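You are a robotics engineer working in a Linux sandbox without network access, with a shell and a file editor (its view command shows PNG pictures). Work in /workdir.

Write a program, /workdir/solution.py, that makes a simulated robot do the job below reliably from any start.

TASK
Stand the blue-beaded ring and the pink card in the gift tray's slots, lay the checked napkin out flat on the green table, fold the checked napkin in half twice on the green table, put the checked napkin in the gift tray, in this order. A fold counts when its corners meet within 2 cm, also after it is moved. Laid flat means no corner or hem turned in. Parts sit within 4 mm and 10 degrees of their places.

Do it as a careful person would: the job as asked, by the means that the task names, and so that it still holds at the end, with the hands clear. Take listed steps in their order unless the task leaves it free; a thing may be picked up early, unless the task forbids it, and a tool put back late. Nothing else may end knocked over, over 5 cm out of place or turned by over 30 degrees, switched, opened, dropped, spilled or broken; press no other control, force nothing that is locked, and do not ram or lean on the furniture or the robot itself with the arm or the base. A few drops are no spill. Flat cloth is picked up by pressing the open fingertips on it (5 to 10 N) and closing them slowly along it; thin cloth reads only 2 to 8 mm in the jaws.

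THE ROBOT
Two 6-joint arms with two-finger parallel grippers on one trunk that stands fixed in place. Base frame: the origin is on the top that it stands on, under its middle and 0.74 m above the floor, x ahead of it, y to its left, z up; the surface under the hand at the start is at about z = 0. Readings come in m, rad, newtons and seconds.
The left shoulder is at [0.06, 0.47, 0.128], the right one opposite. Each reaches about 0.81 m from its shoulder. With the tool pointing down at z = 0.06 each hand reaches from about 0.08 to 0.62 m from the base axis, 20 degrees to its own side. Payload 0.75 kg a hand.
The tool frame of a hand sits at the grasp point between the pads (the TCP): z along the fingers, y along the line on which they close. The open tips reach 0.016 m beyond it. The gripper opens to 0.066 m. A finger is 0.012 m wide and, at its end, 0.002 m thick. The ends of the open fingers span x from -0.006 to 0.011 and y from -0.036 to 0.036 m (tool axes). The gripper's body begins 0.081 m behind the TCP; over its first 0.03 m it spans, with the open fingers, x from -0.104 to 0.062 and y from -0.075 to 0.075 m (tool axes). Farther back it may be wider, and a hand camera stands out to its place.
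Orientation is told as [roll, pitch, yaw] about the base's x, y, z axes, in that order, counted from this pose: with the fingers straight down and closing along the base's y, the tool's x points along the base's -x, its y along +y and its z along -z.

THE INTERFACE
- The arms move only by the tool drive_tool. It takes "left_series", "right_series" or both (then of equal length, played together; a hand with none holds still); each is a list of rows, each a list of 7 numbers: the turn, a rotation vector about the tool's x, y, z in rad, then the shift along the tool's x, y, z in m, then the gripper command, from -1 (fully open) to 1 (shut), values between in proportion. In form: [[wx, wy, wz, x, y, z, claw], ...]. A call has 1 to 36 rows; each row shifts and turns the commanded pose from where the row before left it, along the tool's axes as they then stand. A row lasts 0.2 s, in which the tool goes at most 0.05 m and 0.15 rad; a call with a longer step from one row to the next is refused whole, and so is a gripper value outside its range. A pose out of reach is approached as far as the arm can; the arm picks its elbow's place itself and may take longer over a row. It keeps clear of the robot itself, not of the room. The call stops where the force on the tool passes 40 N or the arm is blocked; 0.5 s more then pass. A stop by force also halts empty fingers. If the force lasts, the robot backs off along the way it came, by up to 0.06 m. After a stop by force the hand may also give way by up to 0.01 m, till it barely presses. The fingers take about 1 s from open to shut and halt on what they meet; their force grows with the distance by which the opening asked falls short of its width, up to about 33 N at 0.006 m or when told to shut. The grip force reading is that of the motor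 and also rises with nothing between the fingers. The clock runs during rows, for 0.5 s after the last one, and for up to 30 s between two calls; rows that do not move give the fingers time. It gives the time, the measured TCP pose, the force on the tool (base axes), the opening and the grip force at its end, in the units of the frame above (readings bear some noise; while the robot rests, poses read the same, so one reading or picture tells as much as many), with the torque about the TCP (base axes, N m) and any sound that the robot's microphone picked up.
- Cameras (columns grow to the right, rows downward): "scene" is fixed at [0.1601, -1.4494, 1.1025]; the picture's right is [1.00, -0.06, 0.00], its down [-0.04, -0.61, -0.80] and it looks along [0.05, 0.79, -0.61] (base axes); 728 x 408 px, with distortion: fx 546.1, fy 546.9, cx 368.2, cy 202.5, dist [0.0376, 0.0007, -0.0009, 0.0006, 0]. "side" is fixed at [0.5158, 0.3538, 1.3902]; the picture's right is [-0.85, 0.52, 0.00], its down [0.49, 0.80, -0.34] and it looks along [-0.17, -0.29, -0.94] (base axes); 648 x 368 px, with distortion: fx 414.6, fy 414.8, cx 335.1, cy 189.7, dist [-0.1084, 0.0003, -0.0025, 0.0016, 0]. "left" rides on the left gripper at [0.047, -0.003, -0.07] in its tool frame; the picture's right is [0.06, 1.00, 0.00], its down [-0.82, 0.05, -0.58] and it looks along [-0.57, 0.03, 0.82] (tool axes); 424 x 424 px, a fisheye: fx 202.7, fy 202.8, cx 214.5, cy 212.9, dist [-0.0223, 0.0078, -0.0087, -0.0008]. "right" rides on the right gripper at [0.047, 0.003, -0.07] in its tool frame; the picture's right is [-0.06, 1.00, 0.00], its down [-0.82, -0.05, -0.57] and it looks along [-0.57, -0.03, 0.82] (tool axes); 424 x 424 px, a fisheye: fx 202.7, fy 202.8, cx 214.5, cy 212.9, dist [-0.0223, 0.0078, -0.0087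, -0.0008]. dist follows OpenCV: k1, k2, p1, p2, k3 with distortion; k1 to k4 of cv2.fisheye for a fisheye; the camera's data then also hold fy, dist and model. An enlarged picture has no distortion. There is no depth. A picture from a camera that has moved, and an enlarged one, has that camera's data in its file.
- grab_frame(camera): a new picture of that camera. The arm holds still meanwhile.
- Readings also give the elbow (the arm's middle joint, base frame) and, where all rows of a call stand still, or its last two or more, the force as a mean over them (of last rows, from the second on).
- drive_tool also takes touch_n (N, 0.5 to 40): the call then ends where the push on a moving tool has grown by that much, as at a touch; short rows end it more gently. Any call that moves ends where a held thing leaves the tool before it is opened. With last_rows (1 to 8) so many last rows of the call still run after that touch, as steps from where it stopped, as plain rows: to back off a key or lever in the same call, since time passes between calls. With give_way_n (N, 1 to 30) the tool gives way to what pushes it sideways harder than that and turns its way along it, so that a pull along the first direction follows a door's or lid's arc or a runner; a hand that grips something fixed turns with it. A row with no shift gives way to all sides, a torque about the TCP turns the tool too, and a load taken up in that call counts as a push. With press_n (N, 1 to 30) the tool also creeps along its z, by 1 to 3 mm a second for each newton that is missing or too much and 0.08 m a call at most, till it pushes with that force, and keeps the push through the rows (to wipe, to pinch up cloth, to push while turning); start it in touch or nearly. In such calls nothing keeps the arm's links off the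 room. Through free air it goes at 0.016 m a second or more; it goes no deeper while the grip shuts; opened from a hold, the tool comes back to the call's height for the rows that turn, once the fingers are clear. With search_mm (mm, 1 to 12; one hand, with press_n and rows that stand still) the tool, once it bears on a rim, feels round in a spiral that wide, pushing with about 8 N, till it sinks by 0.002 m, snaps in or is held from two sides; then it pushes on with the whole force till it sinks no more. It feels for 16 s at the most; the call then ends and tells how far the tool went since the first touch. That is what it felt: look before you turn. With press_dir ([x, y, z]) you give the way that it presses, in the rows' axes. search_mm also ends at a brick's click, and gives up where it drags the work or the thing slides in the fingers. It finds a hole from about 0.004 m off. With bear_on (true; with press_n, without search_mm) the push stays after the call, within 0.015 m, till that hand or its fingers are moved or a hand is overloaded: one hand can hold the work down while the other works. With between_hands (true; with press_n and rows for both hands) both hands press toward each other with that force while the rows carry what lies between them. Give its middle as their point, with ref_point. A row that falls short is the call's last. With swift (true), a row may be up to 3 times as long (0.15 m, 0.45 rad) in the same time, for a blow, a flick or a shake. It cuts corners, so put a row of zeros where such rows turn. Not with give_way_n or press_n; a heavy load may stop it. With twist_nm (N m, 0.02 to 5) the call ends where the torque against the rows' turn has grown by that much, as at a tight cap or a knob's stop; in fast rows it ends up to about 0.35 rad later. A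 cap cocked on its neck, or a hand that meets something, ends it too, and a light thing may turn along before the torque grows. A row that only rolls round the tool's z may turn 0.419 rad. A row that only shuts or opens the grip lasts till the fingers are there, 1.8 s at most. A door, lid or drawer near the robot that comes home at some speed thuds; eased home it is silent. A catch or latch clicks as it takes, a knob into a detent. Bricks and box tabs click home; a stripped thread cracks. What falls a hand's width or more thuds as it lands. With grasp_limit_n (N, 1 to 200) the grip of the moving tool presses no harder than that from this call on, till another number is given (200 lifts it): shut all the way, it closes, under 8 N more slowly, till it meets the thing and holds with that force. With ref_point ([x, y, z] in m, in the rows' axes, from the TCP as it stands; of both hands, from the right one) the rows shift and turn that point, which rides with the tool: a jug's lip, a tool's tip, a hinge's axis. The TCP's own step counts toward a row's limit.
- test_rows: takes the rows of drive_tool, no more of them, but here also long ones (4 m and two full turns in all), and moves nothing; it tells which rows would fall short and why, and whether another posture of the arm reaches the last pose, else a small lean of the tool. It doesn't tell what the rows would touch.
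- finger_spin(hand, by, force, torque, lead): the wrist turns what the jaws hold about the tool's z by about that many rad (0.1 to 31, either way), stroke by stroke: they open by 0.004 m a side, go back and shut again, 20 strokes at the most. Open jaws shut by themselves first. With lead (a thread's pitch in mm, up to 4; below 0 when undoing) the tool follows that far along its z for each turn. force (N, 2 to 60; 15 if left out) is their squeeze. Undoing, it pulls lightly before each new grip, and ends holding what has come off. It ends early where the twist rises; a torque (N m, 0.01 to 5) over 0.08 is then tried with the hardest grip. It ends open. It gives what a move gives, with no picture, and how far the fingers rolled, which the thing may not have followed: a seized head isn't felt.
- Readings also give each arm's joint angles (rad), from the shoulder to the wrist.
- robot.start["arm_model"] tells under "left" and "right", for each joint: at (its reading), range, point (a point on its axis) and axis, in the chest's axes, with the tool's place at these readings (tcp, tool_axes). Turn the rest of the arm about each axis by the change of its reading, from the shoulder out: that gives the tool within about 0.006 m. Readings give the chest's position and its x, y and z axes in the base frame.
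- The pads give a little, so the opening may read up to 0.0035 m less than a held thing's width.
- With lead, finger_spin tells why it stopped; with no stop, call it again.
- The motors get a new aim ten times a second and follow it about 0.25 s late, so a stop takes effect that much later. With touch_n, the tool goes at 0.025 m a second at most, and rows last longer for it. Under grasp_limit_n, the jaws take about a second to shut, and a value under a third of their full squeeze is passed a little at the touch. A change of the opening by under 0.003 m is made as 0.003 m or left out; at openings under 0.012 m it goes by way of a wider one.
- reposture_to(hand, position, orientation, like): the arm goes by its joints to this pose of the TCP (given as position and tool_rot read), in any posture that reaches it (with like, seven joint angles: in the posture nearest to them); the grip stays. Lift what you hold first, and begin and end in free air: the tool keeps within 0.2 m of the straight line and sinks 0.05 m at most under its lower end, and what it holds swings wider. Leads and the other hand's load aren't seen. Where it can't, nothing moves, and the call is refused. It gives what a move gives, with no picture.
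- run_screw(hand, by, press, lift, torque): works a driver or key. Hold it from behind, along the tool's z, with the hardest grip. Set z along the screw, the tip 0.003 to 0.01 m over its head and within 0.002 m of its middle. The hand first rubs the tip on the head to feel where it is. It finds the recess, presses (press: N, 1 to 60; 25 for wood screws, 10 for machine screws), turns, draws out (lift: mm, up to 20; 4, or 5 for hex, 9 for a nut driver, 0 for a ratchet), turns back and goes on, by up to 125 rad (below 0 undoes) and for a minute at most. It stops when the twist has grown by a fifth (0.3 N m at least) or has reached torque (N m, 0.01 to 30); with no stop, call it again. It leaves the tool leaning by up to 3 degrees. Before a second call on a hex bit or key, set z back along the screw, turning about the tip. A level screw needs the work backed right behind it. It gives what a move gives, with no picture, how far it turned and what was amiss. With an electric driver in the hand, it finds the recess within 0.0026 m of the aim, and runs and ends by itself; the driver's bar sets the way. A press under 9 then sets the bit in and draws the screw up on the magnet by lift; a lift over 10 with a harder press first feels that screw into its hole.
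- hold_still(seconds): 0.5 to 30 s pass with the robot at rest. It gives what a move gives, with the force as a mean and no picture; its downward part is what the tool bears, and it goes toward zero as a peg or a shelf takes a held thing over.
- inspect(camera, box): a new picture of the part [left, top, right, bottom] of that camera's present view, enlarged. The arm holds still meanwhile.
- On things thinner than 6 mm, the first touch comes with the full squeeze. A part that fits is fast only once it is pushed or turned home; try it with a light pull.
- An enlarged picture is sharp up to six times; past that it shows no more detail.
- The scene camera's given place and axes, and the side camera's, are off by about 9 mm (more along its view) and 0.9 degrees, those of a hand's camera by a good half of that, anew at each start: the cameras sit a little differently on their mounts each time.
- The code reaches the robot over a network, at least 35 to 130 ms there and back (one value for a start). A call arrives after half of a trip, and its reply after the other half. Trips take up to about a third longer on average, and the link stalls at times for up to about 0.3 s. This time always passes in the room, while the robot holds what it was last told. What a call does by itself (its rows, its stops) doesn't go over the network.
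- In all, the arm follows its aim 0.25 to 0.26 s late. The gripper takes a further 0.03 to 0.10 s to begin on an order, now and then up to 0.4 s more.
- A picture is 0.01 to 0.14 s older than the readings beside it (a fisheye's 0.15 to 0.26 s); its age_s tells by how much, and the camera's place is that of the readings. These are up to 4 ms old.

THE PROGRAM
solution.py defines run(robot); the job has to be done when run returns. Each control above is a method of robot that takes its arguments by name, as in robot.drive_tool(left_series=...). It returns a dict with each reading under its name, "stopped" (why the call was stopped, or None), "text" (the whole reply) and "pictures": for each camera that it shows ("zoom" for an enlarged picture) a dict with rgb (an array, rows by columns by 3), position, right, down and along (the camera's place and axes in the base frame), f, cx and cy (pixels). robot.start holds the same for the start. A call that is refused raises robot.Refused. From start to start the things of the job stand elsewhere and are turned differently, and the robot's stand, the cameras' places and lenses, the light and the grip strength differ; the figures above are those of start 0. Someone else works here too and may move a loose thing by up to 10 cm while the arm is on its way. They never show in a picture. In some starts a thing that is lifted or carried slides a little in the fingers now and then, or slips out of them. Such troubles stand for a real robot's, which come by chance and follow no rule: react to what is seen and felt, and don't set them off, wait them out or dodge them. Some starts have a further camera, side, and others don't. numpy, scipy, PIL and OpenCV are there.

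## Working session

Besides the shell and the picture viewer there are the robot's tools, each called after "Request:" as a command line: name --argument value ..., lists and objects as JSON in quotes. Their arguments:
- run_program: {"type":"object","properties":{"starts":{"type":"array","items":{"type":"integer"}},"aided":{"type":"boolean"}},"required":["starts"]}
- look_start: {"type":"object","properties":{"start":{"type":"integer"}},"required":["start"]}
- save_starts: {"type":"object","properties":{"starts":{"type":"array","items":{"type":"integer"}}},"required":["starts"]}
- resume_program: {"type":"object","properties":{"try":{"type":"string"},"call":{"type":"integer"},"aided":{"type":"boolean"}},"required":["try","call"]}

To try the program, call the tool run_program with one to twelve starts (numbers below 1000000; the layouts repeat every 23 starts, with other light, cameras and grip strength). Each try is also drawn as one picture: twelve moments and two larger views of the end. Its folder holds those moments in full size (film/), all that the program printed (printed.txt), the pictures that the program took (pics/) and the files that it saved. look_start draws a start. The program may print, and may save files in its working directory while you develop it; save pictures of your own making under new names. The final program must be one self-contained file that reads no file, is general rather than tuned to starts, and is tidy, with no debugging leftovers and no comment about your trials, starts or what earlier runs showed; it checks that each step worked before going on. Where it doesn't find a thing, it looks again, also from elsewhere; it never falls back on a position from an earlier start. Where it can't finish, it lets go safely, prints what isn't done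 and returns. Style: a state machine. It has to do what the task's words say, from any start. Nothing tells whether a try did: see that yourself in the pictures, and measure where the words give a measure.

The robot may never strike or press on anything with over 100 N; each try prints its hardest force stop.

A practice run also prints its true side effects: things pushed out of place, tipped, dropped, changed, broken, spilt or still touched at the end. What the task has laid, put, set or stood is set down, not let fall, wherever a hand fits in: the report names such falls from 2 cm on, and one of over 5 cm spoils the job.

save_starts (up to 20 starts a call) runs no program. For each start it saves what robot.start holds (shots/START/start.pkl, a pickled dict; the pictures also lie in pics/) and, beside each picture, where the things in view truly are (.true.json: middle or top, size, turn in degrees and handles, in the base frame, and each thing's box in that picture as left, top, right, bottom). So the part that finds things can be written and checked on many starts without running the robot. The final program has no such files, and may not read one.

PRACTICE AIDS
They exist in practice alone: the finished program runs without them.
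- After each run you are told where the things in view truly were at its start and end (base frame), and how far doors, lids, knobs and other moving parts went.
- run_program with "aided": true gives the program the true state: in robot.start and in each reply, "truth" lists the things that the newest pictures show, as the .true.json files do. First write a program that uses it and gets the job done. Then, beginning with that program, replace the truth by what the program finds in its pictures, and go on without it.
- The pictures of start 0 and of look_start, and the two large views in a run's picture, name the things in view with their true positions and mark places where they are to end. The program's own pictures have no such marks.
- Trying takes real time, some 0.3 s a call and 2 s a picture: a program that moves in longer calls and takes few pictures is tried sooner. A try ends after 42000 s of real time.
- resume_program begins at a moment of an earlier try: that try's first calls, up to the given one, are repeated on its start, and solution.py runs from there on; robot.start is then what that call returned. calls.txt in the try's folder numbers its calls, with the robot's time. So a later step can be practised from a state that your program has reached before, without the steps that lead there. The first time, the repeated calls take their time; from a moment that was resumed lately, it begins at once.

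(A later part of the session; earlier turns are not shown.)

```bash
cd /workdir; cat src/a_head.py src/b_arm.py
```

```text
"""Pack the gift tray: ring and card into their slots, napkin spread, folded twice and laid in.

Lengths are in metres and angles in radians, all in the base frame unless a name says otherwise.
A hand's pose has the tool's axes and lies between the fingertips.
"""
import itertools
from collections import Counter, namedtuple

import cv2
import numpy as np
from scipy import ndimage
from scipy.optimize import least_squares
from scipy.spatial.transform import Rotation

X, Y, Z = np.eye(3)
OPEN = 0.066                                # widest opening of the jaws
TIP = np.array([0.0035, 0.0, 0.016])        # middle of the fingertips, in the tool frame
DOWN = np.diag([-1.0, 1.0, -1.0])           # tool axes with the fingers straight down


HOOK = [lambda *a, **k: None]  # dev
LOG = lambda *a, **k: HOOK[0](*a, **k)  # dev


class Trouble(Exception):
    """A step did not work out."""


class Unseen(Trouble):
    """A thing is not in the pictures."""


class NoWay(Trouble):
    """A move was not made, for lack of reach or room."""


class Stopped(Trouble):
    """The robot ended a move early."""


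class Lost(Stopped):
    """What a hand held has left it."""


# ---------------------------------------------------------------------------- geometry

Pose = namedtuple("Pose", "p R")


def norm(v):
    return np.linalg.norm(v, axis=-1)


def unit(v):
    v = np.asarray(v, float)
    return v / np.maximum(norm(v), 1e-12)[..., None]


def rot(w):
    return cv2.Rodrigues(np.asarray(w, float))[0]


def rotvec(R):
    return Rotation.from_matrix(R).as_rotvec()


def nearest_rotation(M):
    u, _, v = np.linalg.svd(M)
    return u @ v


def wrap(angle, period=2 * np.pi):
    return (angle + period / 2) % period - period / 2


def heading(angle):
    return np.array([np.cos(angle), np.sin(angle), 0.0])


def bearing(v):
    return np.arctan2(v[1], v[0])


def at_height(p, z):
    return np.array([p[0], p[1], z], float)


def attitude(yaw, lean=0.0, toward=None):
    """Tool axes turned by yaw about the vertical, the fingers leaning toward a bearing."""
    toward = yaw if toward is None else toward
    return rot(lean * heading(toward - np.pi / 2)) @ rot(yaw * Z) @ DOWN


def yaw_of(R):
    """The yaw that attitude() takes to give these axes."""
    M = R @ DOWN
    return np.arctan2(M[1, 0] - M[0, 1], M[0, 0] + M[1, 1])


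def compose(a, b):
    """Pose b, told in a's axes, in the frame that a is told in."""
    return Pose(a.p + a.R @ b.p, a.R @ b.R)


def inverse(a):
    return Pose(-a.R.T @ a.p, a.R.T)


def shifted(pose, by):
    return Pose(pose.p + by, pose.R)


def backed(pose, by):
    """A hand's pose, drawn back along its fingers."""
    return shifted(pose, -by * pose.R[:, 2])


def blend(a, b, t):
    return Pose(a.p + (b.p - a.p) * t, rot(rotvec(b.R @ a.R.T) * t) @ a.R)


def outside(beyond):
    """Distance from a solid, given how far a point lies beyond its faces."""
    return norm(np.maximum(beyond, 0)) + np.minimum(beyond.max(-1), 0)


def drum_distance(centre, size, points):
    """Distance from an upright drum of some radius and height."""
    return outside(np.stack([norm((points - centre)[..., :2]), points[..., 2]], -1) - size)


def rectangle(centre, yaw, size, z):
    """Corners, counter-clockwise, of a level rectangle whose first side runs along yaw."""
    signs = np.array([[-1, -1], [1, -1], [1, 1], [-1, 1]]) * np.asarray(size) / 2
    return at_height(centre, z) + signs @ [heading(yaw), heading(yaw + np.pi / 2)]
from a_head import *

# ---------------------------------------------------------------------------- arms


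class Arm:
    """One arm: its kinematics, the errors of its readings, and what it was last told."""

    JOINTS = [0, 1, 3, 4, 5, 6]
    # Spread of the errors: joint zeros, place and tilt of the base, place and turn of the camera.
    SPREAD = np.array([0.03] * 6 + [0.003] * 3 + [0.003] * 2 + [0.006] * 3 + [0.007] * 3)
    STIFFNESS = np.array([200.0, 400.0, 190.0, 50.0, 50.0, 20.0])       # of the joints, N m per rad
    # Balls that enclose the gripper's body and camera: x, y, z from the fingertips, and radius.
    HAND = np.array([[0.045, 0.0, -0.09, 0.025], [-0.09, 0.0, -0.112, 0.022], [-0.045, 0.0, -0.125, 0.035],
                     [0.0, 0.055, -0.12, 0.03], [0.0, -0.055, -0.12, 0.03], [0.0, 0.0, -0.14, 0.045]])
    FINGER = np.array([[-0.005, 0.016, -0.068, 0.026], [-0.003, 0.011, -0.04, 0.018], [-0.001, 0.005, -0.015, 0.011]])
    SOLID = 16                                                          # so many balls come before the fingers'
    NO_BALLS = np.zeros((0, 4))
    # The robot keeps these balls of the hand out of a drum of this radius and height round the arm's base.
    ENVELOPE = np.array([[x, side * y, z, radius] for side in (1, -1) for x, y, z, radius in (
        (-0.006, 0.034, -0.054, 0.023), (-0.067, 0.028, -0.117, 0.022), (0.029, 0.038, -0.102, 0.024))])
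    DRUM = np.array([0.117, 0.083])

    def __init__(self, start, name):
        self.name = name
        self.side = 1 if name == "left" else -1
        model = start["arm_model"][name]
        chest, axes = np.array(start["chest position"]), np.array(start["chest axes"])
        self.zero = np.array(model["at"])[self.JOINTS]
        self.limits = np.array(model["range"])[self.JOINTS]
        self.points = np.array(model["point"])[self.JOINTS] @ axes + chest
        self.axes = unit(np.array(model["axis"])[self.JOINTS] @ axes)
        R = nearest_rotation((np.array(model["tool_axes"]) @ axes).T)
        self.tool = Pose(np.array(model["tcp"]) @ axes + chest + R @ TIP, R)
        self.shoulder = self.points[1]
        self.errors = np.zeros(len(self.SPREAD))
        self.read(start)
        self.mount = compose(inverse(self.reading), camera_pose(start["pictures"][name]))
        self.bias, self.push = np.zeros(6), np.zeros(3)
        self.berth = 0.008                  # that the hand gives the drum
        self.cargo = None                   # the rigid thing in the hand
        self.width = OPEN if self.gap > OPEN - 0.003 else self.gap
        self.take_reading_as_command()

    def read(self, reply):
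        R = Rotation.from_euler("xyz", reply[self.name + "_tool_rot"]).as_matrix() @ DOWN
        self.reading = Pose(reply[self.name + "_position"] + R @ TIP, R)
        self.q = self.joints_of(self.reading, np.array(reply[self.name + "_joint angles"])[self.JOINTS])
        self.gap = reply[self.name + "_grip_width"]
        self.force = np.array(reply.get(self.name + "_mean force", reply[self.name + "_force"]))

    def take_reading_as_command(self):
        self.command, self.goal, self.way = self.reading, self.q, np.zeros(6)

    def chain(self, q):
        """Tool pose, and a point and the direction of each joint's axis, at these joint angles."""
        R, t = np.eye(3), np.zeros(3)
        points, axes = np.empty((6, 3)), np.empty((6, 3))
        for j in range(6):
            points[j], axes[j] = R @ self.points[j] + t, R @ self.axes[j]
            R = R @ rot(self.axes[j] * (q[j] - self.zero[j]))
            t = points[j] - R @ self.points[j]
        return Pose(R @ self.tool.p + t, R @ self.tool.R), points, axes

    def invert(self, pose, seed):
        """Joint angles next to the seed that come nearest to a pose, and by how much they miss it."""
        q = np.array(seed, float)
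        for _ in range(25):
            (p, R), points, axes = self.chain(q)
            miss = np.r_[pose.p - p, 0.2 * rotvec(pose.R @ R.T)]
            if norm(miss) < 1e-6:
                break
            J = np.r_[np.cross(axes, p - points).T, 0.2 * axes.T]
            step = np.linalg.solve(J.T @ J + 1e-6 * np.eye(6), J.T @ miss)
            q += step * min(1.0, 0.5 / np.abs(step).max())
        return q, norm(miss)

    def joints_of(self, reading, seed):
        q, miss = self.invert(reading, seed)
        return q if miss < 1e-4 and np.abs(q - seed).max() < 0.005 else np.array(seed)

    def pose_at(self, q, errors=None):
        """Where the tool truly is when the joints read q."""
        e = self.errors if errors is None else errors
        p, R = self.chain(q + e[:6])[0]
        tilt = rot([e[9], e[10], 0.0])
        return Pose(self.shoulder + tilt @ (p - self.shoulder) + e[6:9], tilt @ R)

    def mount_with(self, errors):
        return Pose(self.mount.p + errors[11:14], rot(errors[14:17]) @ self.mount.R)

    def camera_at(self, q, errors=None):
        e = self.errors if errors is None else errors
        return compose(self.pose_at(q, e), self.mount_with(e))

    @property
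    def parked(self):
        """Joint angles at which the arm is out of the other one's way."""
        return self.solve(self.upright(np.array([0.34, 0.44 * self.side, 0.24]), -0.5 * self.side))

    @property
    def load(self):
        """Balls round the cargo."""
        return self.cargo.balls if self.cargo else self.NO_BALLS

    @property
    def pose(self):
        return self.pose_at(self.q)

    @property
    def aim(self):
        return self.pose_at(self.goal)

    def balls(self, q):
        """Centres and radii of balls that enclose the arm, its fingers and its load."""
        (p, R), points, axes = self.chain(q + self.errors[:6])
        shoulder, elbow, wrist = points[[1, 2, 4]]
        knee = elbow + 0.06 * np.sign(self.axes[1] @ np.cross(self.tool.p - self.shoulder, Z)) * unit(
            np.cross(axes[1], elbow - shoulder))
        finger = self.FINGER + [0, self.width / 2, 0, 0]
        hand = np.r_[self.HAND, finger, finger * [1, -1, 1, 1], self.load]
        centres = np.r_[np.linspace(shoulder, knee, 5)[1:], np.linspace(elbow, wrist, 6), p + hand[:, :3] @ R.T]
        return centres, np.r_[[0.045] * 10, hand[:, 3]]

    def posture_for(self, pose):
        """A first guess of the joint angles: elbow up, forearm unrolled, wrist bent down."""
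        out = pose.p - 0.216 * pose.R[:, 2] - self.shoulder
        sense = self.axes[0, 2]
        q = np.array([sense * bearing(out), 0.0, 1.5, 0.0, 1.5, 0.0])
        R = self.chain(q)[0].R
        swing = np.cross(R[:, 2], pose.R[:, 2])
        R = rot(unit(swing) * np.arctan2(norm(swing), R[:, 2] @ pose.R[:, 2])) @ R
        q[5] = np.sign(self.axes[5] @ self.tool.R[:, 2]) * rotvec(R.T @ pose.R)[2]
        return q

    def solve(self, pose, seed=None):
        """The joint readings at which the tool truly has this pose, or None if it can't."""
        e = self.errors
        untilt = rot([-e[9], -e[10], 0.0])
        ideal = Pose(self.shoulder + untilt @ (pose.p - self.shoulder - e[6:9]), untilt @ pose.R)
        q, miss = self.invert(ideal, self.posture_for(ideal) if seed is None else seed + e[:6])
        q -= e[:6]
        if seed is None:
            q[5] = wrap(q[5])
        return q if miss < 1e-4 and self.margin(q) > 0 else None

    def upright(self, tip, yaw, least=0.0):
        """The pose at a point that leans outward no more than the arm needs to reach it."""
        upper, fore, hand = norm(np.diff([self.shoulder, self.points[2], self.points[4], self.tool.p], axis=0))
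        out, leans = tip - self.shoulder, np.arange(least, 1.75, 0.02)
        far, high = norm(out[:2]) - hand * np.sin(leans), out[2] + hand * np.cos(leans)
        span = np.hypot(far, high)
        dip = np.arccos(np.clip((span ** 2 + fore ** 2 - upper ** 2) / (2 * span * fore), -1, 1))
        bend = np.pi / 2 - leans + np.arctan2(high, far) - dip
        strain = np.maximum(span - upper - fore + 0.036, 0) * 30 + np.maximum(bend - self.limits[4, 1] + 0.2, 0)
        return Pose(np.asarray(tip, float), attitude(yaw, leans[np.argmin(strain + 0.3 * leans)], bearing(out)))

    def margin(self, q):
        """How far a posture is from the joints' ends, a straight elbow, a straight wrist and the arm's base."""
        ends = min((q - self.limits[:, 0]).min(), (self.limits[:, 1] - q).min()) - 0.05
        p, R = self.chain(q)[0]
        base = drum_distance(self.shoulder, self.DRUM, p + self.ENVELOPE[:, :3] @ R.T) - self.ENVELOPE[:, 3]
        return min(ends, q[2] - 0.4, q[4] - 0.2, 20 * (base.min() - self.berth))

    def lead(self, q):
        """By how much the joints' command has to lead them against sag and friction, and to push."""
        (p, _), points, axes = self.chain(q)
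        reach = norm((points[4] - self.shoulder)[:2])
        sag = np.array([0.0, -0.05 * reach, -0.0045, 0.0, -0.0015, 0.0])
        friction = np.array([0.0033, 0.009 + 0.018 * reach, 0.006, 0.0025, 0.003, 0.005])
        return self.bias + sag + self.way * friction + np.cross(axes, p - points) @ self.push / self.STIFFNESS

    def learn(self):
        """At rest in free air: take up a part of what the joints that moved fell short of their goal."""
        short = 0.6 * np.clip(self.goal - self.q, -0.02, 0.02) * (np.abs(self.way) == 1)
        self.bias, self.goal = self.bias + short, self.goal - short

    def order(self, q, width):
        """The pose to command next, so that the joints go to q, and the gripper's value for this width."""
        self.way = np.clip(self.way + (q - self.goal) / 0.001, -1, 1)
        self.goal, self.width = q, width
        self.command = self.chain(q + self.lead(q))[0]
        return self.command, np.clip(1 - 2 * width / OPEN, -1, 1)


def drive_row(old, new, claw):
    shift, turn = compose(inverse(old), new)
    return [float(v) for v in np.r_[rotvec(turn), shift + TIP - turn @ TIP, claw]]


def rows_between(a, b, step, turn):
    """How many rows it takes from one pose to another."""
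    return int(max(1, np.ceil(norm(b.p - a.p) / step), np.ceil(norm(rotvec(b.R @ a.R.T)) / turn)))


def camera_pose(data):
    axes = np.array([data["right"], data["down"], data["along"]], float)
    return Pose(np.array(data["position"], float), nearest_rotation(axes.T))
```

```bash
cd /workdir; cat src/e_body.py; cat dev/lab.py dev/drylab.py dev/clasp.py
```

```text
from d_calib import *

# ---------------------------------------------------------------------------- motion

ROW_SHIFT, ROW_TURN, ROWS = 0.038, 0.125, 36    # longest row that is planned, and rows in a call
CEILING = 0.075                                 # hands that travel keep above this
ARM_BASE = np.array([0.1, 0.08])                # radius and height of the room that an arm's base takes

Box = namedtuple("Box", "centre yaw size top")
Choice = namedtuple("Choice", "cost pose q")


def box_distance(box, points):
    local = (points - at_height(box.centre, 0)) @ rot(box.yaw * Z)
    return outside(np.abs(local) - [box.size[0] / 2, box.size[1] / 2, box.top])


class Room:
    """What the arms have to keep clear of. Walls may rise from the table's far and left edges."""

    def __init__(self, shoulders):
        self.shoulders = shoulders
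        self.table = np.array([0.0, 0.72, 0.57, 0.07, 0.6])
        self.frames, self.homes = {}, {}    # of the loose things: where they are, and where they were first grasped
        self.boxes = {"mast": Box(-0.02 * X, 0.0, (0.09, 0.045), 1.0),
                      "mast's foot": Box(np.zeros(3), 0.0, (0.1, 0.1), 0.1)}

    def distance(self, points, skip=()):
        """How far points are from the walls and the things on the table."""
        gaps = [self.table[1 + k] - 0.005 - points @ heading(self.table[0] + k * np.pi / 2) for k in (0, 1)]
        gaps += [drum_distance(shoulder, ARM_BASE, points) for shoulder in self.shoulders]
        return np.min(gaps + [box_distance(box, points) for name, box in self.boxes.items() if name not in skip], axis=0)

    def on_table(self, points):
        """How far points are inside the table's edges."""
        return np.min([self.table[1 + k] - points @ heading(self.table[0] + k * np.pi / 2) for k in range(4)], axis=0)

    def clearance(self, balls, floor=0.0, skip=()):
        """Least gap of an arm's balls to the room; its fingers may touch the table, but no raised floor."""
        centres, radii = balls
        above = (centres[:, 2] - radii - floor)[:None if floor else Arm.SOLID]
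        return min((self.distance(centres, skip) - radii).min(), above.min())


def gap_between(balls, others):
    return (norm(balls[0][:, None] - others[0]) - balls[1][:, None] - others[1]).min()


class Body:
    """Moves both arms by poses that the hands truly are to have, and takes pictures."""

    def __init__(self, robot):
        self.robot = robot
        self.left, self.right = self.arms = [Arm(robot.start, name) for name in ("left", "right")]
        self.room = Room([arm.shoulder for arm in self.arms])
        self.greens = {}

    def other(self, arm):
        return self.right if arm is self.left else self.left

    def note(self, reply):
        for arm in self.arms:
            arm.read(reply)
        return reply

    def synchronise(self, arm):
        """Make the arm's commanded pose known, by sending it to where it is."""
        p, R = arm.reading
        turn = Rotation.from_matrix(R @ DOWN).as_euler("xyz")
        arm.take_reading_as_command()
        self.note(self.robot.reposture_to(hand=arm.name, position=(p - R @ TIP).tolist(),
                                          orientation=turn.tolist(), like=np.insert(arm.q, 2, 0.0).tolist()))

    def clearance(self, postures, floor=0.0, skip=()):
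        """Least gap of the arms at these joint angles to the room and to the other arm."""
        balls = {arm: arm.balls(postures.get(arm, arm.goal)) for arm in self.arms}
        gaps = [self.room.clearance(balls[arm], floor, skip) for arm in postures]
        return min(gaps if "arms" in skip else gaps + [gap_between(*balls.values()) - 0.01])

    def ranked(self, arm, poses, costs=None, skip=()):
        """Those poses that the arm has reach and room for, with their cost and joint angles, easiest first."""
        choices = []
        for pose, cost in zip(poses, np.zeros(len(poses)) if costs is None else costs):
            q = arm.solve(pose)
            room = -1 if q is None else self.room.clearance(arm.balls(q), skip=skip)
            if room > 0.003:
                cost += (np.exp(-room / 0.015) + np.exp(-arm.margin(q) / 0.15) + 0.5 * (1 + pose.R[2, 2])
                         + 0.05 * norm(q - arm.goal) + 0.03 * q[5] ** 2)
                choices.append(Choice(cost, pose, q))
        return sorted(choices, key=lambda choice: choice.cost)

    def play(self, tracks, free=True, **options):
        """Run tracks, each a list of joint angles and openings; a short one waits at its end."""
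        series = {arm: [] for arm in tracks}
        for i in range(max(len(track) for track in tracks.values())):
            steps = {arm: (arm.command, *arm.order(*track[min(i, len(track) - 1)])) for arm, track in tracks.items()}
            parts = max(rows_between(old, new, 0.047, 0.145) for old, new, _ in steps.values())
            for arm, (old, new, claw) in steps.items():
                poses = [blend(old, new, k / parts) for k in range(parts + 1)]
                series[arm] += [drive_row(a, b, claw) for a, b in zip(poses, poses[1:])]
        for first in range(0, max(map(len, series.values())), ROWS):
            reply = self.note(self.robot.drive_tool(
                **{arm.name + "_series": rows[first:first + ROWS] for arm, rows in series.items()}, **options))
            if reply["stopped"] or "approached as far as" in reply["text"]:
                for arm in tracks:
                    arm.push = np.zeros(3)
                    arm.berth += 0.005 * ("the robot's body" in reply["text"])
                    self.synchronise(arm)
                why = reply["stopped"] or "a row fell short"
                raise Lost(why) if "left the tool" in why else Stopped(why)
        for arm in tracks if free else ():
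            arm.learn()

    def plan(self, paths, starts, step=ROW_SHIFT, skip=()):
        """Joint angles, row by row, that take the hands in straight lines through equally long lists of poses."""
        corners = {arm: [arm.pose_at(starts[arm])] + list(path) for arm, path in paths.items()}
        least = min(0.0, self.clearance(starts, skip=skip) - 0.002)
        rows = [starts]
        for k in range(min(map(len, paths.values()))):
            count = max(rows_between(*corner[k:k + 2], step, ROW_TURN) for corner in corners.values())
            for t in np.arange(1, count + 1) / count:
                poses = {arm: blend(*corner[k:k + 2], t) for arm, corner in corners.items()}
                rows.append({arm: arm.solve(pose, rows[-1][arm]) for arm, pose in poses.items()})
                if any(q is None for q in rows[-1].values()) or self.clearance(rows[-1], skip=skip) < least:
                    raise NoWay(f"no way through {[pose.p.round(2).tolist() for pose in poses.values()]}")
        return {arm: [row[arm] for row in rows[1:]] for arm in paths}

    def run(self, plans, widths=None, rest=0, **options):
        self.play({arm: [(q, (widths or {}).get(arm, arm.width)) for q in plan + plan[-1:] * rest]
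                   for arm, plan in plans.items()}, **options)

    def follow(self, paths, step=ROW_SHIFT, skip=(), **options):
        self.run(self.plan(paths, {arm: arm.goal for arm in paths}, step, skip), **options)

    def move(self, poses, **options):
        self.follow({arm: [pose] for arm, pose in poses.items()}, **options)

    def swing(self, stops):
        """Joint angles, row by row, that pass through these postures with each joint at an even pace."""
        rows = []
        for a, b in zip(stops, stops[1:]):
            ways = [[arm.pose_at(q) for q in np.linspace(a[arm], b[arm], 7)] for arm in a]
            pace = max(max(norm(v.p - u.p) / ROW_SHIFT, norm(rotvec(v.R @ u.R.T)) / ROW_TURN)
                       for way in ways for u, v in zip(way, way[1:]))
            count = max(1, int(np.ceil(6 * pace)))
            rows += [{arm: a[arm] + (b[arm] - a[arm]) * (i + 1) / count for arm in a} for i in range(count)]
        return rows

    def detours(self, starts, ends):
        """Lists of postures to pass through, the simplest first."""
        def raised(postures, by, apart):
            found = {arm: arm.solve(arm.upright(pose.p + by * Z + apart * arm.side * Y, yaw_of(pose.R)), q)
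                     for arm, q in postures.items() for pose in [arm.pose_at(q)]}
            return {arm: postures[arm] if q is None else q for arm, q in found.items()}

        yield []
        lifts = [(raised(starts, *way), raised(ends, *way)) for way in ((0.06, 0), (0.06, 0.1), (0.15, 0))]
        for first, last in lifts:
            yield from ([first], [last], [first, last])
            for arm in starts if len(starts) > 1 else ():
                yield [first, {**first, arm: last[arm]}, last]
        aside = {arm: np.r_[arm.parked[:5], (starts[arm][5] + ends[arm][5]) / 2] for arm in starts}
        for (first, _), (_, last) in itertools.product(lifts[1:], repeat=2):
            for arm in starts:
                yield [first, {**first, arm: aside[arm]}, {**last, arm: aside[arm]}, last]
            yield [first, aside, last]
        rng = np.random.default_rng(0)
        for _ in range(60):
            via = {arm: (first[arm] + last[arm]) / 2 + rng.normal(0, 0.35, 6) * [1, 1, 1, 0.5, 1, 1] for arm in starts}
            if all(arm.margin(q) > 0 for arm, q in via.items()):
                yield from ([via], [first, via, last])

    def travel(self, postures, widths=None, rest=1, skip=()):
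        """Take the arms to these joint angles by a way that is well clear of everything."""
        starts = {arm: arm.goal for arm in postures}
        at_start, at_end = (self.clearance(stop, CEILING, skip) - 0.003 for stop in (starts, postures))
        for vias in self.detours(starts, postures):
            rows = self.swing([starts, *vias, postures])
            if all(self.clearance(row, CEILING, skip) > min(0.02, at_start + 0.003 * i,
                                                            at_end + 0.003 * (len(rows) - 1 - i))
                   for i, row in enumerate(rows)):
                return self.run({arm: [row[arm] for row in rows] for arm in postures}, widths, rest)
        raise NoWay("no free way for the arms")

    def alone(self, arm, q):
        """Postures for this arm at q, with the other one out of the way."""
        return {arm: q, self.other(arm): self.other(arm).parked}

    def settle(self, poses, tolerance=0.001, tries=3, skip=()):
        """Move in free air, and correct till the fingertips are within a tolerance."""
        for _ in range(tries):
            poses = {arm: pose for arm, pose in poses.items() if norm(arm.pose.p - pose.p) > tolerance}
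            if poses:
                self.move(poses, rest=1, skip=skip)

    def bear_down(self, arms, force):
        """From just above, lower the fingertips till they sink no more, and press with this force."""
        for arm in arms:
            arm.push = -force * Z
        for _ in range(10):
            heights = {arm: arm.pose.p[2] for arm in arms}
            self.play({arm: [(arm.goal, arm.width)] * 2 for arm in arms}, free=False)
            arms = [arm for arm in arms if heights[arm] - arm.pose.p[2] > 0.0008]
            if not arms:
                return
            for arm in arms:
                sunk = shifted(arm.chain(arm.goal)[0], (arm.pose.p[2] - heights[arm]) * Z)
                arm.goal = arm.invert(sunk, arm.goal)[0]
        raise Trouble("the fingertips found nothing to bear on")

    def grip(self, widths, pace=None, **options):
        """Set the openings; with a pace, by about so much in each row."""
        count = 1 if pace is None else max(1, int(max(abs(w - arm.width) for arm, w in widths.items()) / pace))
        self.play({arm: [(arm.goal + 0.0003 * ((count - 1 - i) % 2), arm.width + (w - arm.width) * (i + 1) / count)
                         for i in range(count)] for arm, w in widths.items()}, free=False, **options)

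    def look(self, arm):
        data = self.robot.grab_frame(camera=arm.name)["pictures"][arm.name]
        return Picture(arm, data, self.greens.get(arm))

    def zoom(self, arm, point, radius):
        """An enlarged picture of a ball around a point."""
        view = View(self.robot.start["pictures"][arm.name], arm.camera_at(arm.q))
        half = view.focal[0] * min(np.arctan2(radius, norm(point - view.p)), 0.64)
        box = np.clip(view.project(point) + [[-half], [half]], 0, 2 * view.centre.min())
        data = self.robot.inspect(camera=arm.name, box=[int(v) for v in box.ravel()])["pictures"]["zoom"]
        return Picture(arm, data, self.greens.get(arm))


# Tips' x, y (toward the arm's own side) and z, the tool's yaw (inward) and lean, and the lean's bearing.
SURVEY = {"left": [(0.38, 0.33, 0.24, 0.3, 0.0, 0.3), (0.33, 0.34, 0.18, -0.9, 0.0, 0.0),
                   (0.36, 0.25, 0.16, 0.9, -0.3, 0.9), (0.30, 0.22, 0.20, 2.3, -0.1, 0.9),
                   (0.24, 0.12, 0.17, 2.6, 0.2, 2.0), (0.33, 0.00, 0.20, 1.5, 0.35, 1.2),
                   (0.42, -0.08, 0.15, 1.3, 0.75, 1.0), (0.27, -0.12, 0.16, 1.0, 0.7, 1.2)],
          "right": [(0.36, 0.16, 0.22, 0.9, 0.3, 0.9), (0.27, 0.14, 0.17, 2.4, 0.0, 0.9),
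                    (0.26, 0.36, 0.24, 0.0, -0.2, 0.5), (0.38, 0.30, 0.14, -0.7, 0.0, 0.0),
                    (0.31, 0.32, 0.17, 0.9, -0.35, 0.6), (0.45, 0.36, 0.19, 0.1, -0.1, 0.3),
                    (0.33, 0.42, 0.20, -1.4, 0.2, -0.8), (0.42, 0.42, 0.13, 2.0, 0.3, 1.5)]}


def survey(body, higher):
    """Pictures of the table from a round of postures, raised by so much."""
    pictures = []
    for stop in zip(*(SURVEY[arm.name] for arm in body.arms)):
        postures = {}
        for arm, (x, y, z, yaw, lean, toward) in zip(body.arms, stop):
            postures[arm] = arm.solve(Pose(np.array([x, arm.side * y, z + higher]),
                                           attitude(-arm.side * yaw, lean, -arm.side * toward)))
        body.travel(postures, widths=dict.fromkeys(body.arms, OPEN))
        pictures += [body.look(arm) for arm in body.arms]
    return pictures
"""dev: single cloth experiments from resumed moments"""
from exp import *
def old(robot,path):
    d,b,q=resume(robot,path)
    for a in b.arms: a.cargo=None; a.berth=0.008
    b.room.shoulders=[a.shoulder for a in b.arms]; b.room.frames={}; b.room.homes={}
    b.room.boxes['bed']=b.room.boxes.pop('gift tray')
    return d,b,q
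def corners(d,cam='scene'):
    r=d.inspect(camera=cam,box=[200,60,520,340]) if cam=='scene' else d.inspect(camera=cam,box=[150,150,270,270])
    return np.array(d.truth['checked napkin']['own_corners'])
def mm(p): return str((np.asarray(p)*1e3).round().astype(int))
def lens(d,pairs):
    C=corners(d); return ' '.join('%.0f(z%.0f)'%(1e3*norm((C[i]-C[j])[:2]),1e3*max(C[i,2],C[j,2])) for i,j in pairs)
def down(b,poses,bite,force):
    b.travel({a:a.solve(hovering(a,poses[a],0.05)) if a in poses else a.parked for a in b.arms},widths=dict.fromkeys(poses,bite))
    b.move({a:shifted(p,0.01*Z) for a,p in poses.items()},step=0.025,rest=1,skip=['bed'])
    b.move(poses,step=0.008,rest=1,free=False,skip=['bed']); b.bear_down(list(poses),force)
def rise(b,arms,by,step=0.004):
    for a in arms: a.push=np.zeros(3)
    b.move({a:shifted(a.aim,by*Z) for a in arms},step=step,free=False,skip=['bed'])
def two_layers(d,b,arm,x,y,across,bite,force,pairs,pace=0.006,shut=0.0,restore=True):
    pose=pinch_choices(b,arm,Grip(np.array([x,y,0]),across),[0])[0].pose
    s='x%.3f y%.3f bite %.3f F %d shut %.4f: '%(x,y,bite,force,shut)+lens(d,pairs)
    down(b,{arm:pose},bite,force); s+=' at '+mm(arm.pose.p)+' f%.0f'%arm.force[2]
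    b.grip({arm:shut},pace=pace); s+=' | shut %.4f '%arm.gap+lens(d,pairs)
    rise(b,[arm],0.018); s+=' | %.4f'%arm.gap; rise(b,[arm],0.045,0.02); s+=' up %.4f '%arm.gap+lens(d,pairs)
    print(s)
    if restore:
        b.move({arm:shifted(pose,0.002*Z)},step=0.015,rest=1,free=False); b.bear_down([arm],5); b.grip({arm:OPEN},pace=0.01); rise(b,[arm],0.04,0.02)
def shot(d,tag,pic): keep(d,tag,pic)
def runno():
    import re; return int(re.search(r'runs/(\d+)_',os.getcwd()).group(1))
def close_look(d,b,arm,c,out,tag,r=0.05):
    eye=b.ranked(arm,[Pose(at_height(c+0.0*out,0.05),attitude(y,l)) for y in np.arange(-3,3,0.4) for l in(0,0.3,0.6)])[0]
    b.travel(b.alone(arm,eye.q),widths={arm:OPEN}); keep(d,tag,b.zoom(arm,c-0.02*out,r))
def slide(b,arm,by,step=0.008): b.move({arm:shifted(arm.aim,by)},step=step,free=False,skip=['bed'])
_old=old
def old(robot,path):
    d,b,q=_old(robot,path)
    if type(robot).__name__=='Fake': robot.body=b; sys.stdout=sys.__stdout__
    return d,b,q
def runno():
    import re; return int(os.environ.get('RUN') or re.search(r'runs/(\d+)_',os.getcwd()).group(1))
def lean_of(pose): return np.arctan2(pose.R[:,2]@heading(yaw_of(pose.R)),-pose.R[2,2])
def shove(b,grips,goal,turn,force=4):
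    mid=np.mean([g.p for g in grips.values()],0); best=[]
    for _,ch in compatible(b,{a:pinch_choices(b,a,g,[0])[:10] for a,g in grips.items()})[:12]:
        ends={a:level_choices(b,a,at_height(goal+rot(turn*Z)@(grips[a].p-mid),TOUCH),[yaw_of(c.pose.R)+turn],[0.0]) for a,c in ch.items()}
        for _,e in compatible(b,ends)[:2]:
            paths={a:[Pose(at_height(mid+t*(goal-mid)+rot(t*turn*Z)@(grips[a].p-mid),TOUCH),attitude(yaw_of(c.pose.R)+t*turn,lean_of(c.pose)*(1-t)+t*lean_of(e[a].pose))) for t in np.linspace(0,1,7)[1:]] for a,c in ch.items()}
            try: b.plan(paths,{a:c.q for a,c in ch.items()})
            except NoWay: continue
            down(b,{a:c.pose for a,c in ch.items()},0.048,force)
            dz={a:a.aim.p[2]-TOUCH for a in ch}
            b.follow({a:[shifted(p,dz[a]*Z) for p in P] for a,P in paths.items()},step=0.012,free=False); return
    raise NoWay('shove')
def old_job(robot,path,folds,facing):
    d,b,q=old(robot,path); job=Job.__new__(Job); job.__dict__.update(body=b,room=b.room,left=b.left,right=b.right,visits=Counter(),done=3,unsure=set(),napkin=BENCH,top=None,folds=folds,facing=facing,used=[],tugs=0)
    job.note_tray(np.array([0.33,-0.33,0.0])); hook(d,job)
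    if type(robot).__name__=='Fake': fake_tops(job)
    return d,b,job
class FakeTop(TopView):
    def __init__(s,c,yaw,size): s.c=rectangle(c,yaw,size,0.002); s.middle=s.c.mean(0); s.outline=s.c; s.area=np.prod(size)
    def quad(s): return Quad(s.c,norm(np.roll(s.c,-1,0)-s.c),0.002,np.zeros(4))
def fake_tops(job):
    HOOK[0]=lambda tag,*a: print(tag,*[x for x in a if isinstance(x,(str,Exception))]) if tag in('state','trouble') else None
    def see(b,near):
        if job.visits['stow_napkin']: return FakeTop(job.room.boxes['bed'].centre,0,(0.17,0.17))
        return FakeTop(near,bearing(job.facing),(0.17 if job.folds else 0.34,0.34 if job.folds<2 else 0.17))
    i_job.see_napkin=see; i_job.find_tray=lambda b,t:t
import sys,os; sys.path[:0]=['/workdir','/workdir/dev','/workdir/src']
os.environ['RUN']=sys.argv[1]; os.makedirs('/tmp/dry',exist_ok=True); os.chdir('/tmp/dry')
from fake import *
import solution
r=Fake(int(sys.argv[2]) if sys.argv[2:] else 6); r.start['truth']=[]; solution.run(r); print('robot time',r.t)
"""dev: tunnel and flat clasp"""
from lab import *
def tunnels(d,b,specs,force=5):
    """specs: arm -> (corner, along, inward, outer, bite, left, inset, tilt)"""
    ch={a:pinch_choices(b,a,Grip(c+(o+w/2)*u+ins*v,bearing(u)),[0])[:14] for a,(c,u,v,o,w,w1,ins,tilt) in specs.items()}
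    ch=compatible(b,ch)[0][1]
    poses={a:Pose(c.pose.p+0.002*Z,rot(specs[a][7]*np.cross(Z,-specs[a][1]))@c.pose.R) for a,c in ch.items()}
    b.travel({a:a.solve(hovering(a,poses[a],0.05)) if a in poses else a.parked for a in b.arms},widths={a:specs[a][4] for a in poses})
    press(b,poses,force)
    n=3; tr={}
    for a in poses:
        w0,w1=specs[a][4:6]; u=specs[a][1]; W=np.linspace(w0,w1,n+1)[1:]; W=np.r_[W,W[-1]]
        tr[a]=list(zip(b.plan({a:[shifted(a.aim,u*(w0-w)/2) for w in W]},{a:a.goal})[a],W))
    b.play(tr,free=False)
    print('tunnel',[(mm(a.pose.p),a.gap,round(lean_of(a.pose),2)) for a in poses],*map(mm,corners(d)))
    for a in poses: a.push=np.zeros(3)
    b.follow({a:[shifted(a.aim,0.006*Z),shifted(a.aim,0.045*Z)] for a in poses},step=0.015,skip=['bed'])
    return {a:c+(o+w-w1/2)*u for a,(c,u,v,o,w,w1,ins,tilt) in specs.items()}
def shovel_pose(b,a,mouth,inward,depth,roll,width,z=0.003):
    n=inward*np.cos(roll)+Z*np.sin(roll); w=a.width; a.width=width
    ch=b.ranked(a,[Pose(at_height(mouth+depth*inward,z)+n*width/2,attitude(bearing(inward)+s*np.pi/2,roll,bearing(inward))) for s in(1,-1)],skip=['bed']); a.width=w
    return ch[0].pose,n
def enter(d,b,mouths,inwards,depth,roll,width=OPEN,look=True):
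    P={a:shovel_pose(b,a,m,inwards[a],depth,roll,width)[0] for a,m in mouths.items()}
    out={a:shifted(P[a],-(depth+0.012)*inwards[a]) for a in P}
    b.travel({a:a.solve(shifted(out[a],0.04*Z)) if a in P else a.parked for a in b.arms},widths=dict.fromkeys(P,width))
    b.move(out,step=0.012,rest=1); b.settle(out,0.0012,2)
    for a in P if look else (): keep(d,'mouth',b.zoom(a,at_height(mouths[a],0.01),0.045))
    b.move(P,step=0.005,rest=1,free=False)
    print('in',[mm(a.pose.p-P[a].p) for a in P],*map(mm,corners(d)))
    for a in P if look else (): keep(d,'in',b.zoom(a,at_height(mouths[a],0.01),0.045))
    return P
def direct(d,b,a,mouth,inward,roll,force,depth=0.016,width=OPEN,twist=0.0,tag='dir',step=0.005,lift=0.03):
    P,n=shovel_pose(b,a,mouth,inward,-0.012,roll,width,0.004)
    if twist:
        low=P.p-n*width/2; T=rot(twist*inward); P=Pose(low+T@(P.p-low)+0.006*abs(twist)*Z,T@P.R)
    b.travel({a:a.solve(shifted(P,0.03*Z)),b.other(a):b.other(a).parked},widths={a:width})
    b.move({a:P},step=0.012,rest=1); b.bear_down([a],force); z=(a.pose.p-n*width/2)[2]
    b.move({a:shifted(a.aim,(depth+0.012)*inward)},step=step,rest=1,free=False)
    s='%s roll %.2f F %d twist %.2f low z %.1f at %s'%(tag,roll,force,twist,z*1e3,mm(a.pose.p-n*width/2))
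    keep(d,tag+'in',b.zoom(a,at_height(mouth+0.01*inward,0.005),0.035)); C=corners(d)
    a.push=np.zeros(3); b.grip({a:0.0},pace=0.013)
    C2=corners(d); print(s,*map(mm,C[:2]),'| shut',a.gap,*map(mm,C2[:2]))
    keep(d,tag+'shut',b.zoom(a,a.pose.p,0.04))
    b.grip({a:0.05},pace=0.015); b.move({a:shifted(a.aim,-0.04*inward+0.005*Z)},step=0.012)
```

```bash
cd /workdir; cat src/i_job.py; sed -n 278,290p src/g_cloth.py
```

```text
from h_parts import *

# ---------------------------------------------------------------------------- the job

BENCH_SIDE = np.array([0.19, 0.26, 0.0])        # round here the things are looked for first

# A state may be entered so often, a search in vain counting thrice. After a trouble in it, the job goes on in
# its fallback state.
State = namedtuple("State", "visits fallback")
STATES = {"survey": State(3, "survey"),
          "ring": State(14, "ring"),
          "card": State(10, "card"),
          "check_card": State(5, "check_card"),
          "stand_back": State(5, "stand_back"),
          "clear_table": State(4, "clear_table"),
          "inspect_napkin": State(70, "inspect_napkin"),
          "flatten": State(45, "inspect_napkin"),
          "turn_out_corner": State(16, "inspect_napkin"),
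          "first_fold": State(10, "inspect_napkin"),
          "place_napkin": State(30, "inspect_napkin"),
          "second_fold": State(8, "inspect_napkin"),
          "stow_napkin": State(6, "inspect_napkin"),
          "block_back": State(5, "block_back")}
STEPS = ["stand the ring in its slot", "stand the card in its slot", "lay the napkin out flat",
         "fold the napkin twice", "put the napkin in the tray"]


class Job:
    """The job as a state machine. Each state is a method that does a step and returns the next state."""

    def __init__(self, robot):
        self.body = Body(robot)
        self.room, self.left, self.right = self.body.room, self.body.left, self.body.right
        self.visits = Counter()
        self.done = 0               # of the STEPS
        self.unsure = set()         # things to look for anew before they are handled
        self.tray = None            # its x, y and yaw
        self.napkin = BENCH         # where it was last seen or laid
        self.top = None             # its last view
        self.folds = 0              # begun since it last lay flat
        self.facing = X             # the way that its open edge faces, or else its last fold
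        self.used = []              # places of the last pinches
        self.tugs = 0               # at its corners since it was last spread

    def run(self, state="survey"):
        while state and self.visits[state] < STATES[state].visits:
            self.visits[state] += 1
            LOG('state', state)
            try:
                state = getattr(self, state)()
            except (Trouble, self.body.robot.Refused) as trouble:
                print(f"{state}: {trouble}")
                LOG('trouble', trouble)
                self.visits[state] += 2 * isinstance(trouble, Unseen)
                self.recover(trouble)
                state = STATES[state].fallback
        self.finish()

    # ------------------------------------------------------------------------ states

    def survey(self):
        """Calibrate the arms and their cameras on the table and the tray, and find the things."""
        body, room = self.body, self.room
        for arm in body.arms:
            body.synchronise(arm)
        pictures = survey(body, 0.02 * (self.visits["survey"] - 1))
        tray = guess_tray(pictures)
        if tray is None:
            raise Trouble("the tray is not in view")
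        table, tray, miss = calibrate(body.arms, pictures, tray)
        LOG('calibrated', table, tray, miss)
        if miss > 0.6:
            raise Trouble("the pictures don't agree")
        room.table = table
        self.note_tray(tray)
        body.greens = {arm: np.median([p.green for p in pictures if p.arm is arm], axis=0) for arm in body.arms}
        pictures = [picture for picture in pictures if picture.arm is self.left]
        for name in ("ring", "full stand", "block"):
            frame = spot(room, name, pictures, BENCH_SIDE, 0.5)
            if frame is None:
                find(body, name, BENCH_SIDE)
            else:
                note_place(room, name, frame)
        room.boxes.pop("napkin", None)
        heap = TopView(pictures, room, 0.02)
        centre, size, degrees = cv2.minAreaRect(heap.outline[:, :2].astype(np.float32))
        self.napkin = heap.middle
        room.boxes["napkin"] = Box(at_height(centre, 0), np.radians(degrees), size, 0.08)
        return "ring"

    def ring(self):
        """One move of the ring: onto its foot, to the right hand, or into its slot."""
        body, slot = self.body, self.slot("ring")
        frame, places = self.locate("ring"), hand_over_places(self.room, "ring")
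        if has_fallen(frame):
            arms = sorted(body.arms, key=lambda arm: norm(frame.p - arm.shoulder))
            if not any(bring(body, arm, "fallen ring", places) for arm in arms):
                raise Trouble("the fallen ring is out of reach")
            return "ring"
        slot = None if self.is_far(frame) else slot_in(body, self.right, "ring", slot)
        if slot is None:
            if not any(bring(body, self.left, name, places) for name in ("ring", "cornered ring")):
                raise Trouble("the ring is out of reach")
            return "ring"
        seen = measure(body, self.right, "ring", shifted(slot, SLOT_FLOOR * Z), LOOSE)
        if seen is None:
            raise Trouble("the ring is not in its slot")
        note_place(self.room, "ring", seen)
        if not is_seated(seen, slot):
            return "ring"
        self.done = 1
        return "card"

    def card(self):
        """One move of the card: in its stand to the right hand, or from there into its slot."""
        body, slot = self.body, self.slot("card")
        far = self.right.cargo is None and self.is_far(self.locate("card"))
        if not far and slot_in(body, self.right, "card", slot):
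            return "check_card"
        if not bring(body, self.left, "full stand", hand_over_places(self.room, "stand")):
            nudge_stand(body, self.left)
        return "card"

    def check_card(self):
        slot = self.slot("card")
        seen = card_in_slot(self.body, self.right, slot)
        if seen is None:
            raise Unseen("the card is not in its slot")
        if not is_seated(seen, slot):
            retake_card(self.body, self.right, seen)
            return "card"
        self.done = 2
        return "stand_back"

    def stand_back(self):
        return "clear_table" if self.put_back("stand") else "stand_back"

    def clear_table(self):
        """Move the ring's block aside if the napkin would sweep over it."""
        self.unsure.add("block")
        frame = self.locate("block")
        if box_distance(WORK, rectangle(frame.p, bearing(frame.R[:, 0]), BLOCK.size, 0.0)).min() < 0.005:
            if not any(bring(self.body, arm, "block", places_aside(self.room, frame)) for arm in self.body.arms):
                raise Trouble("the block is out of reach")
            return "clear_table"
        del self.room.boxes["napkin"]
        return "inspect_napkin"

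    def inspect_napkin(self):
        """See how the napkin lies, and go on from there."""
        top = self.top = see_napkin(self.body, self.napkin)
        self.napkin, quad = top.middle, top.quad()
        folds = folds_of(quad)
        LOG('napkin', top, folds)
        if self.folds == 2 and lies_in(top, self.room.boxes["bed"]):
            self.done = 5
            return "block_back"
        if folds is None or folds > self.folds or box_distance(WORK, top.outline).max() > 0.1:
            self.done = 2
            return "flatten"
        if folds == 0 and quad.cuts.max() > 0.008:
            self.done = 2
            return "turn_out_corner" if quad.cuts.max() < 0.03 and self.tugs < 2 else "flatten"
        self.done = 3 + folds // 2
        if folds == 0:
            return "first_fold"
        near, far = top.across(self.facing)
        self.facing, (centre, facing) = unit(near - far), self.station()
        if norm((near + far)[:2] / 2 - centre[:2]) > 0.03 or self.facing @ facing < 0.985:
            return "place_napkin"
        return "second_fold" if folds == 1 else "stow_napkin"

    def flatten(self):
        """Spread the napkin by the likeliest hem; if it lies in a heap or shows none, trail it out by a corner."""
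        body, top, used = self.body, self.top, self.used
        self.folds = self.tugs = 0
        hems = [hem._replace(merit=hem.merit - 0.3 * sum(staleness(grip.p, used) for grip in hem.grips))
                for hem in (top.hems() if self.visits["flatten"] > 1 else [])]
        for hem in sorted(hems, key=lambda hem: -hem.merit)[:10]:
            lay = hem.merit > 0.45 and plan_spread(body, hem, top.middle)
            if lay:
                LOG('hem', hem)
                self.used = used[-4:] + [grip.p for grip in hem.grips]
                spread(body, lay, hem)
                self.used, self.napkin = [arm.pose.p for arm in body.arms], BENCH
                return "inspect_napkin"
        poses, path = plan_trail(body, top, used)
        LOG('trail', poses)
        self.used = used[-4:] + [pose.p for pose in poses.values()]
        pinch(body, poses)
        self.napkin = BENCH
        body.follow(path, step=0.033, free=False, skip=["bed"])
        release(body, list(poses))
        self.used = []
        return "inspect_napkin"

    def turn_out_corner(self):
        corners, _, _, cuts = self.top.quad()
        k = np.argmax(cuts)
        self.tugs += 1
        free_corner(self.body, corners[k], unit(corners[k] - corners.mean(0)), cuts[k])
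        return "inspect_napkin"

    def first_fold(self):
        self.folds = 0
        fold_first(self.body, self.top.quad().corners)
        self.folds, self.facing, self.napkin = 1, X, BENCH
        return "inspect_napkin"

    def place_napkin(self):
        """Slide the folded napkin round to where it is handy for its next step."""
        middle, (centre, facing) = np.mean(self.top.across(self.facing), axis=0), self.station()
        turn, along = np.clip(wrap(bearing(facing) - bearing(self.facing)), -1.7, 1.7), np.cross(Z, self.facing)
        if self.folds == 1:
            along *= np.sign(along @ (Y - X))
            grips = {arm: Grip(middle + 0.11 * arm.side * along, bearing(self.facing)) for arm in self.body.arms}
        else:
            grips = {self.right: Grip(middle, bearing(along))}
        slide(self.body, grips, centre, turn, TOUCH + 0.003 * self.folds)
        self.facing, self.napkin = rot(turn * Z) @ self.facing, centre
        return "inspect_napkin"

    def second_fold(self):
        fold_second(self.body, *self.top.across(self.facing))
        self.folds, self.facing = 2, -X
        return "inspect_napkin"

    def stow_napkin(self):
        self.note_tray(find_tray(self.body, self.tray))
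        bed = self.room.boxes["bed"]
        stow(self.body, self.top.across(self.facing)[0], self.facing, bed)
        self.napkin = bed.centre
        return "inspect_napkin"

    def block_back(self):
        return None if self.put_back("block") else "block_back"

    # ------------------------------------------------------------------------ helpers of the states

    def note_tray(self, tray):
        self.tray = tray
        self.room.boxes.update({name: in_tray(tray, box) for name, box in TRAY_PARTS.items()})

    def slot(self, name):
        if "tray" in self.unsure:
            self.note_tray(find_tray(self.body, self.tray))
            self.unsure.remove("tray")
        return frame_of(in_tray(self.tray, SLOTTED[name]))

    def locate(self, name):
        """A thing's frame; after a trouble it is looked for anew."""
        place = ITEMS[name].place
        if place in self.unsure:
            find(self.body, name, self.room.frames[place].p)
            self.unsure.remove(place)
        return self.room.frames[place]

    def is_far(self, frame):
        """Whether a thing is better brought nearer than taken by the right hand where it stands."""
        return norm((frame.p - self.right.shoulder)[:2]) > 0.6

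    def is_home(self, name):
        home = self.room.homes.get(name)
        off = home and compose(inverse(home), self.room.frames[name])
        return home is None or (norm(off.p) < 0.043 and off.R[0, 0] > 0.94)

    def put_back(self, name):
        """Stand a block where it was first grasped, or as near as a hand gets; tells whether it is seen there."""
        if not self.is_home(name):
            self.locate(name)
            goals = places_near(self.room.homes[name])
            arm = next((arm for arm in self.body.arms if bring(self.body, arm, name, goals)), None)
            seen = arm and measure(self.body, arm, name, self.room.frames[name])
            if not seen:
                raise Trouble(f"the {name} is not back in its place")
            note_place(self.room, name, seen)
        return self.is_home(name)

    def station(self):
        """Where the folded napkin is to lie for its next step, and the way that it is to face."""
        bed = self.room.boxes["bed"]
        toward = heading(bed.yaw - np.pi / 2)
        return (BENCH - 0.01 * X, Y) if self.folds == 1 else (bed.centre - 0.3 * toward, toward)

    def attempt(self, action, *arguments):
        """Do something that may fail without further harm; tells whether it worked."""
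        try:
            action(*arguments)
            return True
        except (Trouble, self.body.robot.Refused) as trouble:
            LOG('trouble', trouble)
            print(f"while letting go: {trouble}")
            return False

    def recover(self, trouble, keep_card=True):
        """Set down what the hands hold, and raise them. A card is kept, as it can't be picked off the table."""
        body = self.body
        self.unsure |= {"ring", "stand", "block"} | ({"tray"} if "slot" in str(trouble) else set())
        for arm in body.arms:
            if not isinstance(trouble, (Stopped, NoWay)):
                arm.push = np.zeros(3)
            if arm.cargo and (isinstance(trouble, Lost) or arm.gap < arm.cargo.grasp.width - 0.006):
                name, arm.cargo, frame = arm.cargo.name, None, compose(arm.pose, arm.cargo.held)
                if name != "card":
                    note_place(self.room, name, level(frame, 0.0))
            if arm.cargo and not (keep_card and arm.cargo.name == "card"):
                self.attempt(carry, body, arm, hand_over_places(self.room, arm.cargo.name))
                self.attempt(put_down, body, arm)
        holders = [arm for arm in body.arms if holds_cloth(arm)]
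        for arm in body.arms:
            if arm.cargo is None and arm not in holders and arm.pose.p[2] < 0.1:
                self.attempt(body.grip, {arm: max(arm.width, DEEP_BITE)})
                self.attempt(withdraw, body, [arm])
        if holders:
            self.napkin = at_height(holders[0].pose.p, 0)
            self.attempt(lower_cloth, body, holders)
            self.attempt(release, body, holders)

    def finish(self):
        """Let go, put back what was moved aside, clear the hands and tell what is not done."""
        if self.done < len(STEPS):
            self.recover(Trouble("giving up"), keep_card=False)
            for name in ("stand", "block") if self.done > 1 else ():
                self.attempt(self.put_back, name)
        self.attempt(self.body.travel, {arm: arm.parked for arm in self.body.arms})
        left = STEPS[self.done:] + [f"put the {name} back" for name in ("stand", "block") if not self.is_home(name)]
        print("Not done: " + "; ".join(left) + "." if left else "All done.")


def run(robot):
    Job(robot).run()
        if not self.neat:
            return body.plan(self.abreast(self.down + [(self.edge + 0.018 * Z, self.square)], span), starts, 0.028)
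        ends = {arm: level_choices(body, arm, self.edge + (TOUCH + 0.001) * Z + arm.side * span / 2 * heading(self.square),
                                   [self.yaws[arm] + self.square], [0.0]) for arm in body.arms}
        for _, choices in compatible(body, ends)[:4]:
            paths = self.abreast(self.down, span)
            for arm, choice in choices.items():
                paths[arm] += [shifted(choice.pose, z * Z + by * self.ahead) for by, z in ((-0.015, 0.022), (0.004, 0.01), (0, 0))]
            try:
                plans = body.plan(paths, starts, 0.028)
                body.plan({arm: [shifted(path[-1], 0.04 * self.ahead)] for arm, path in paths.items()},
                          {arm: plan[-1] for arm, plan in plans.items()})
                return plans
```

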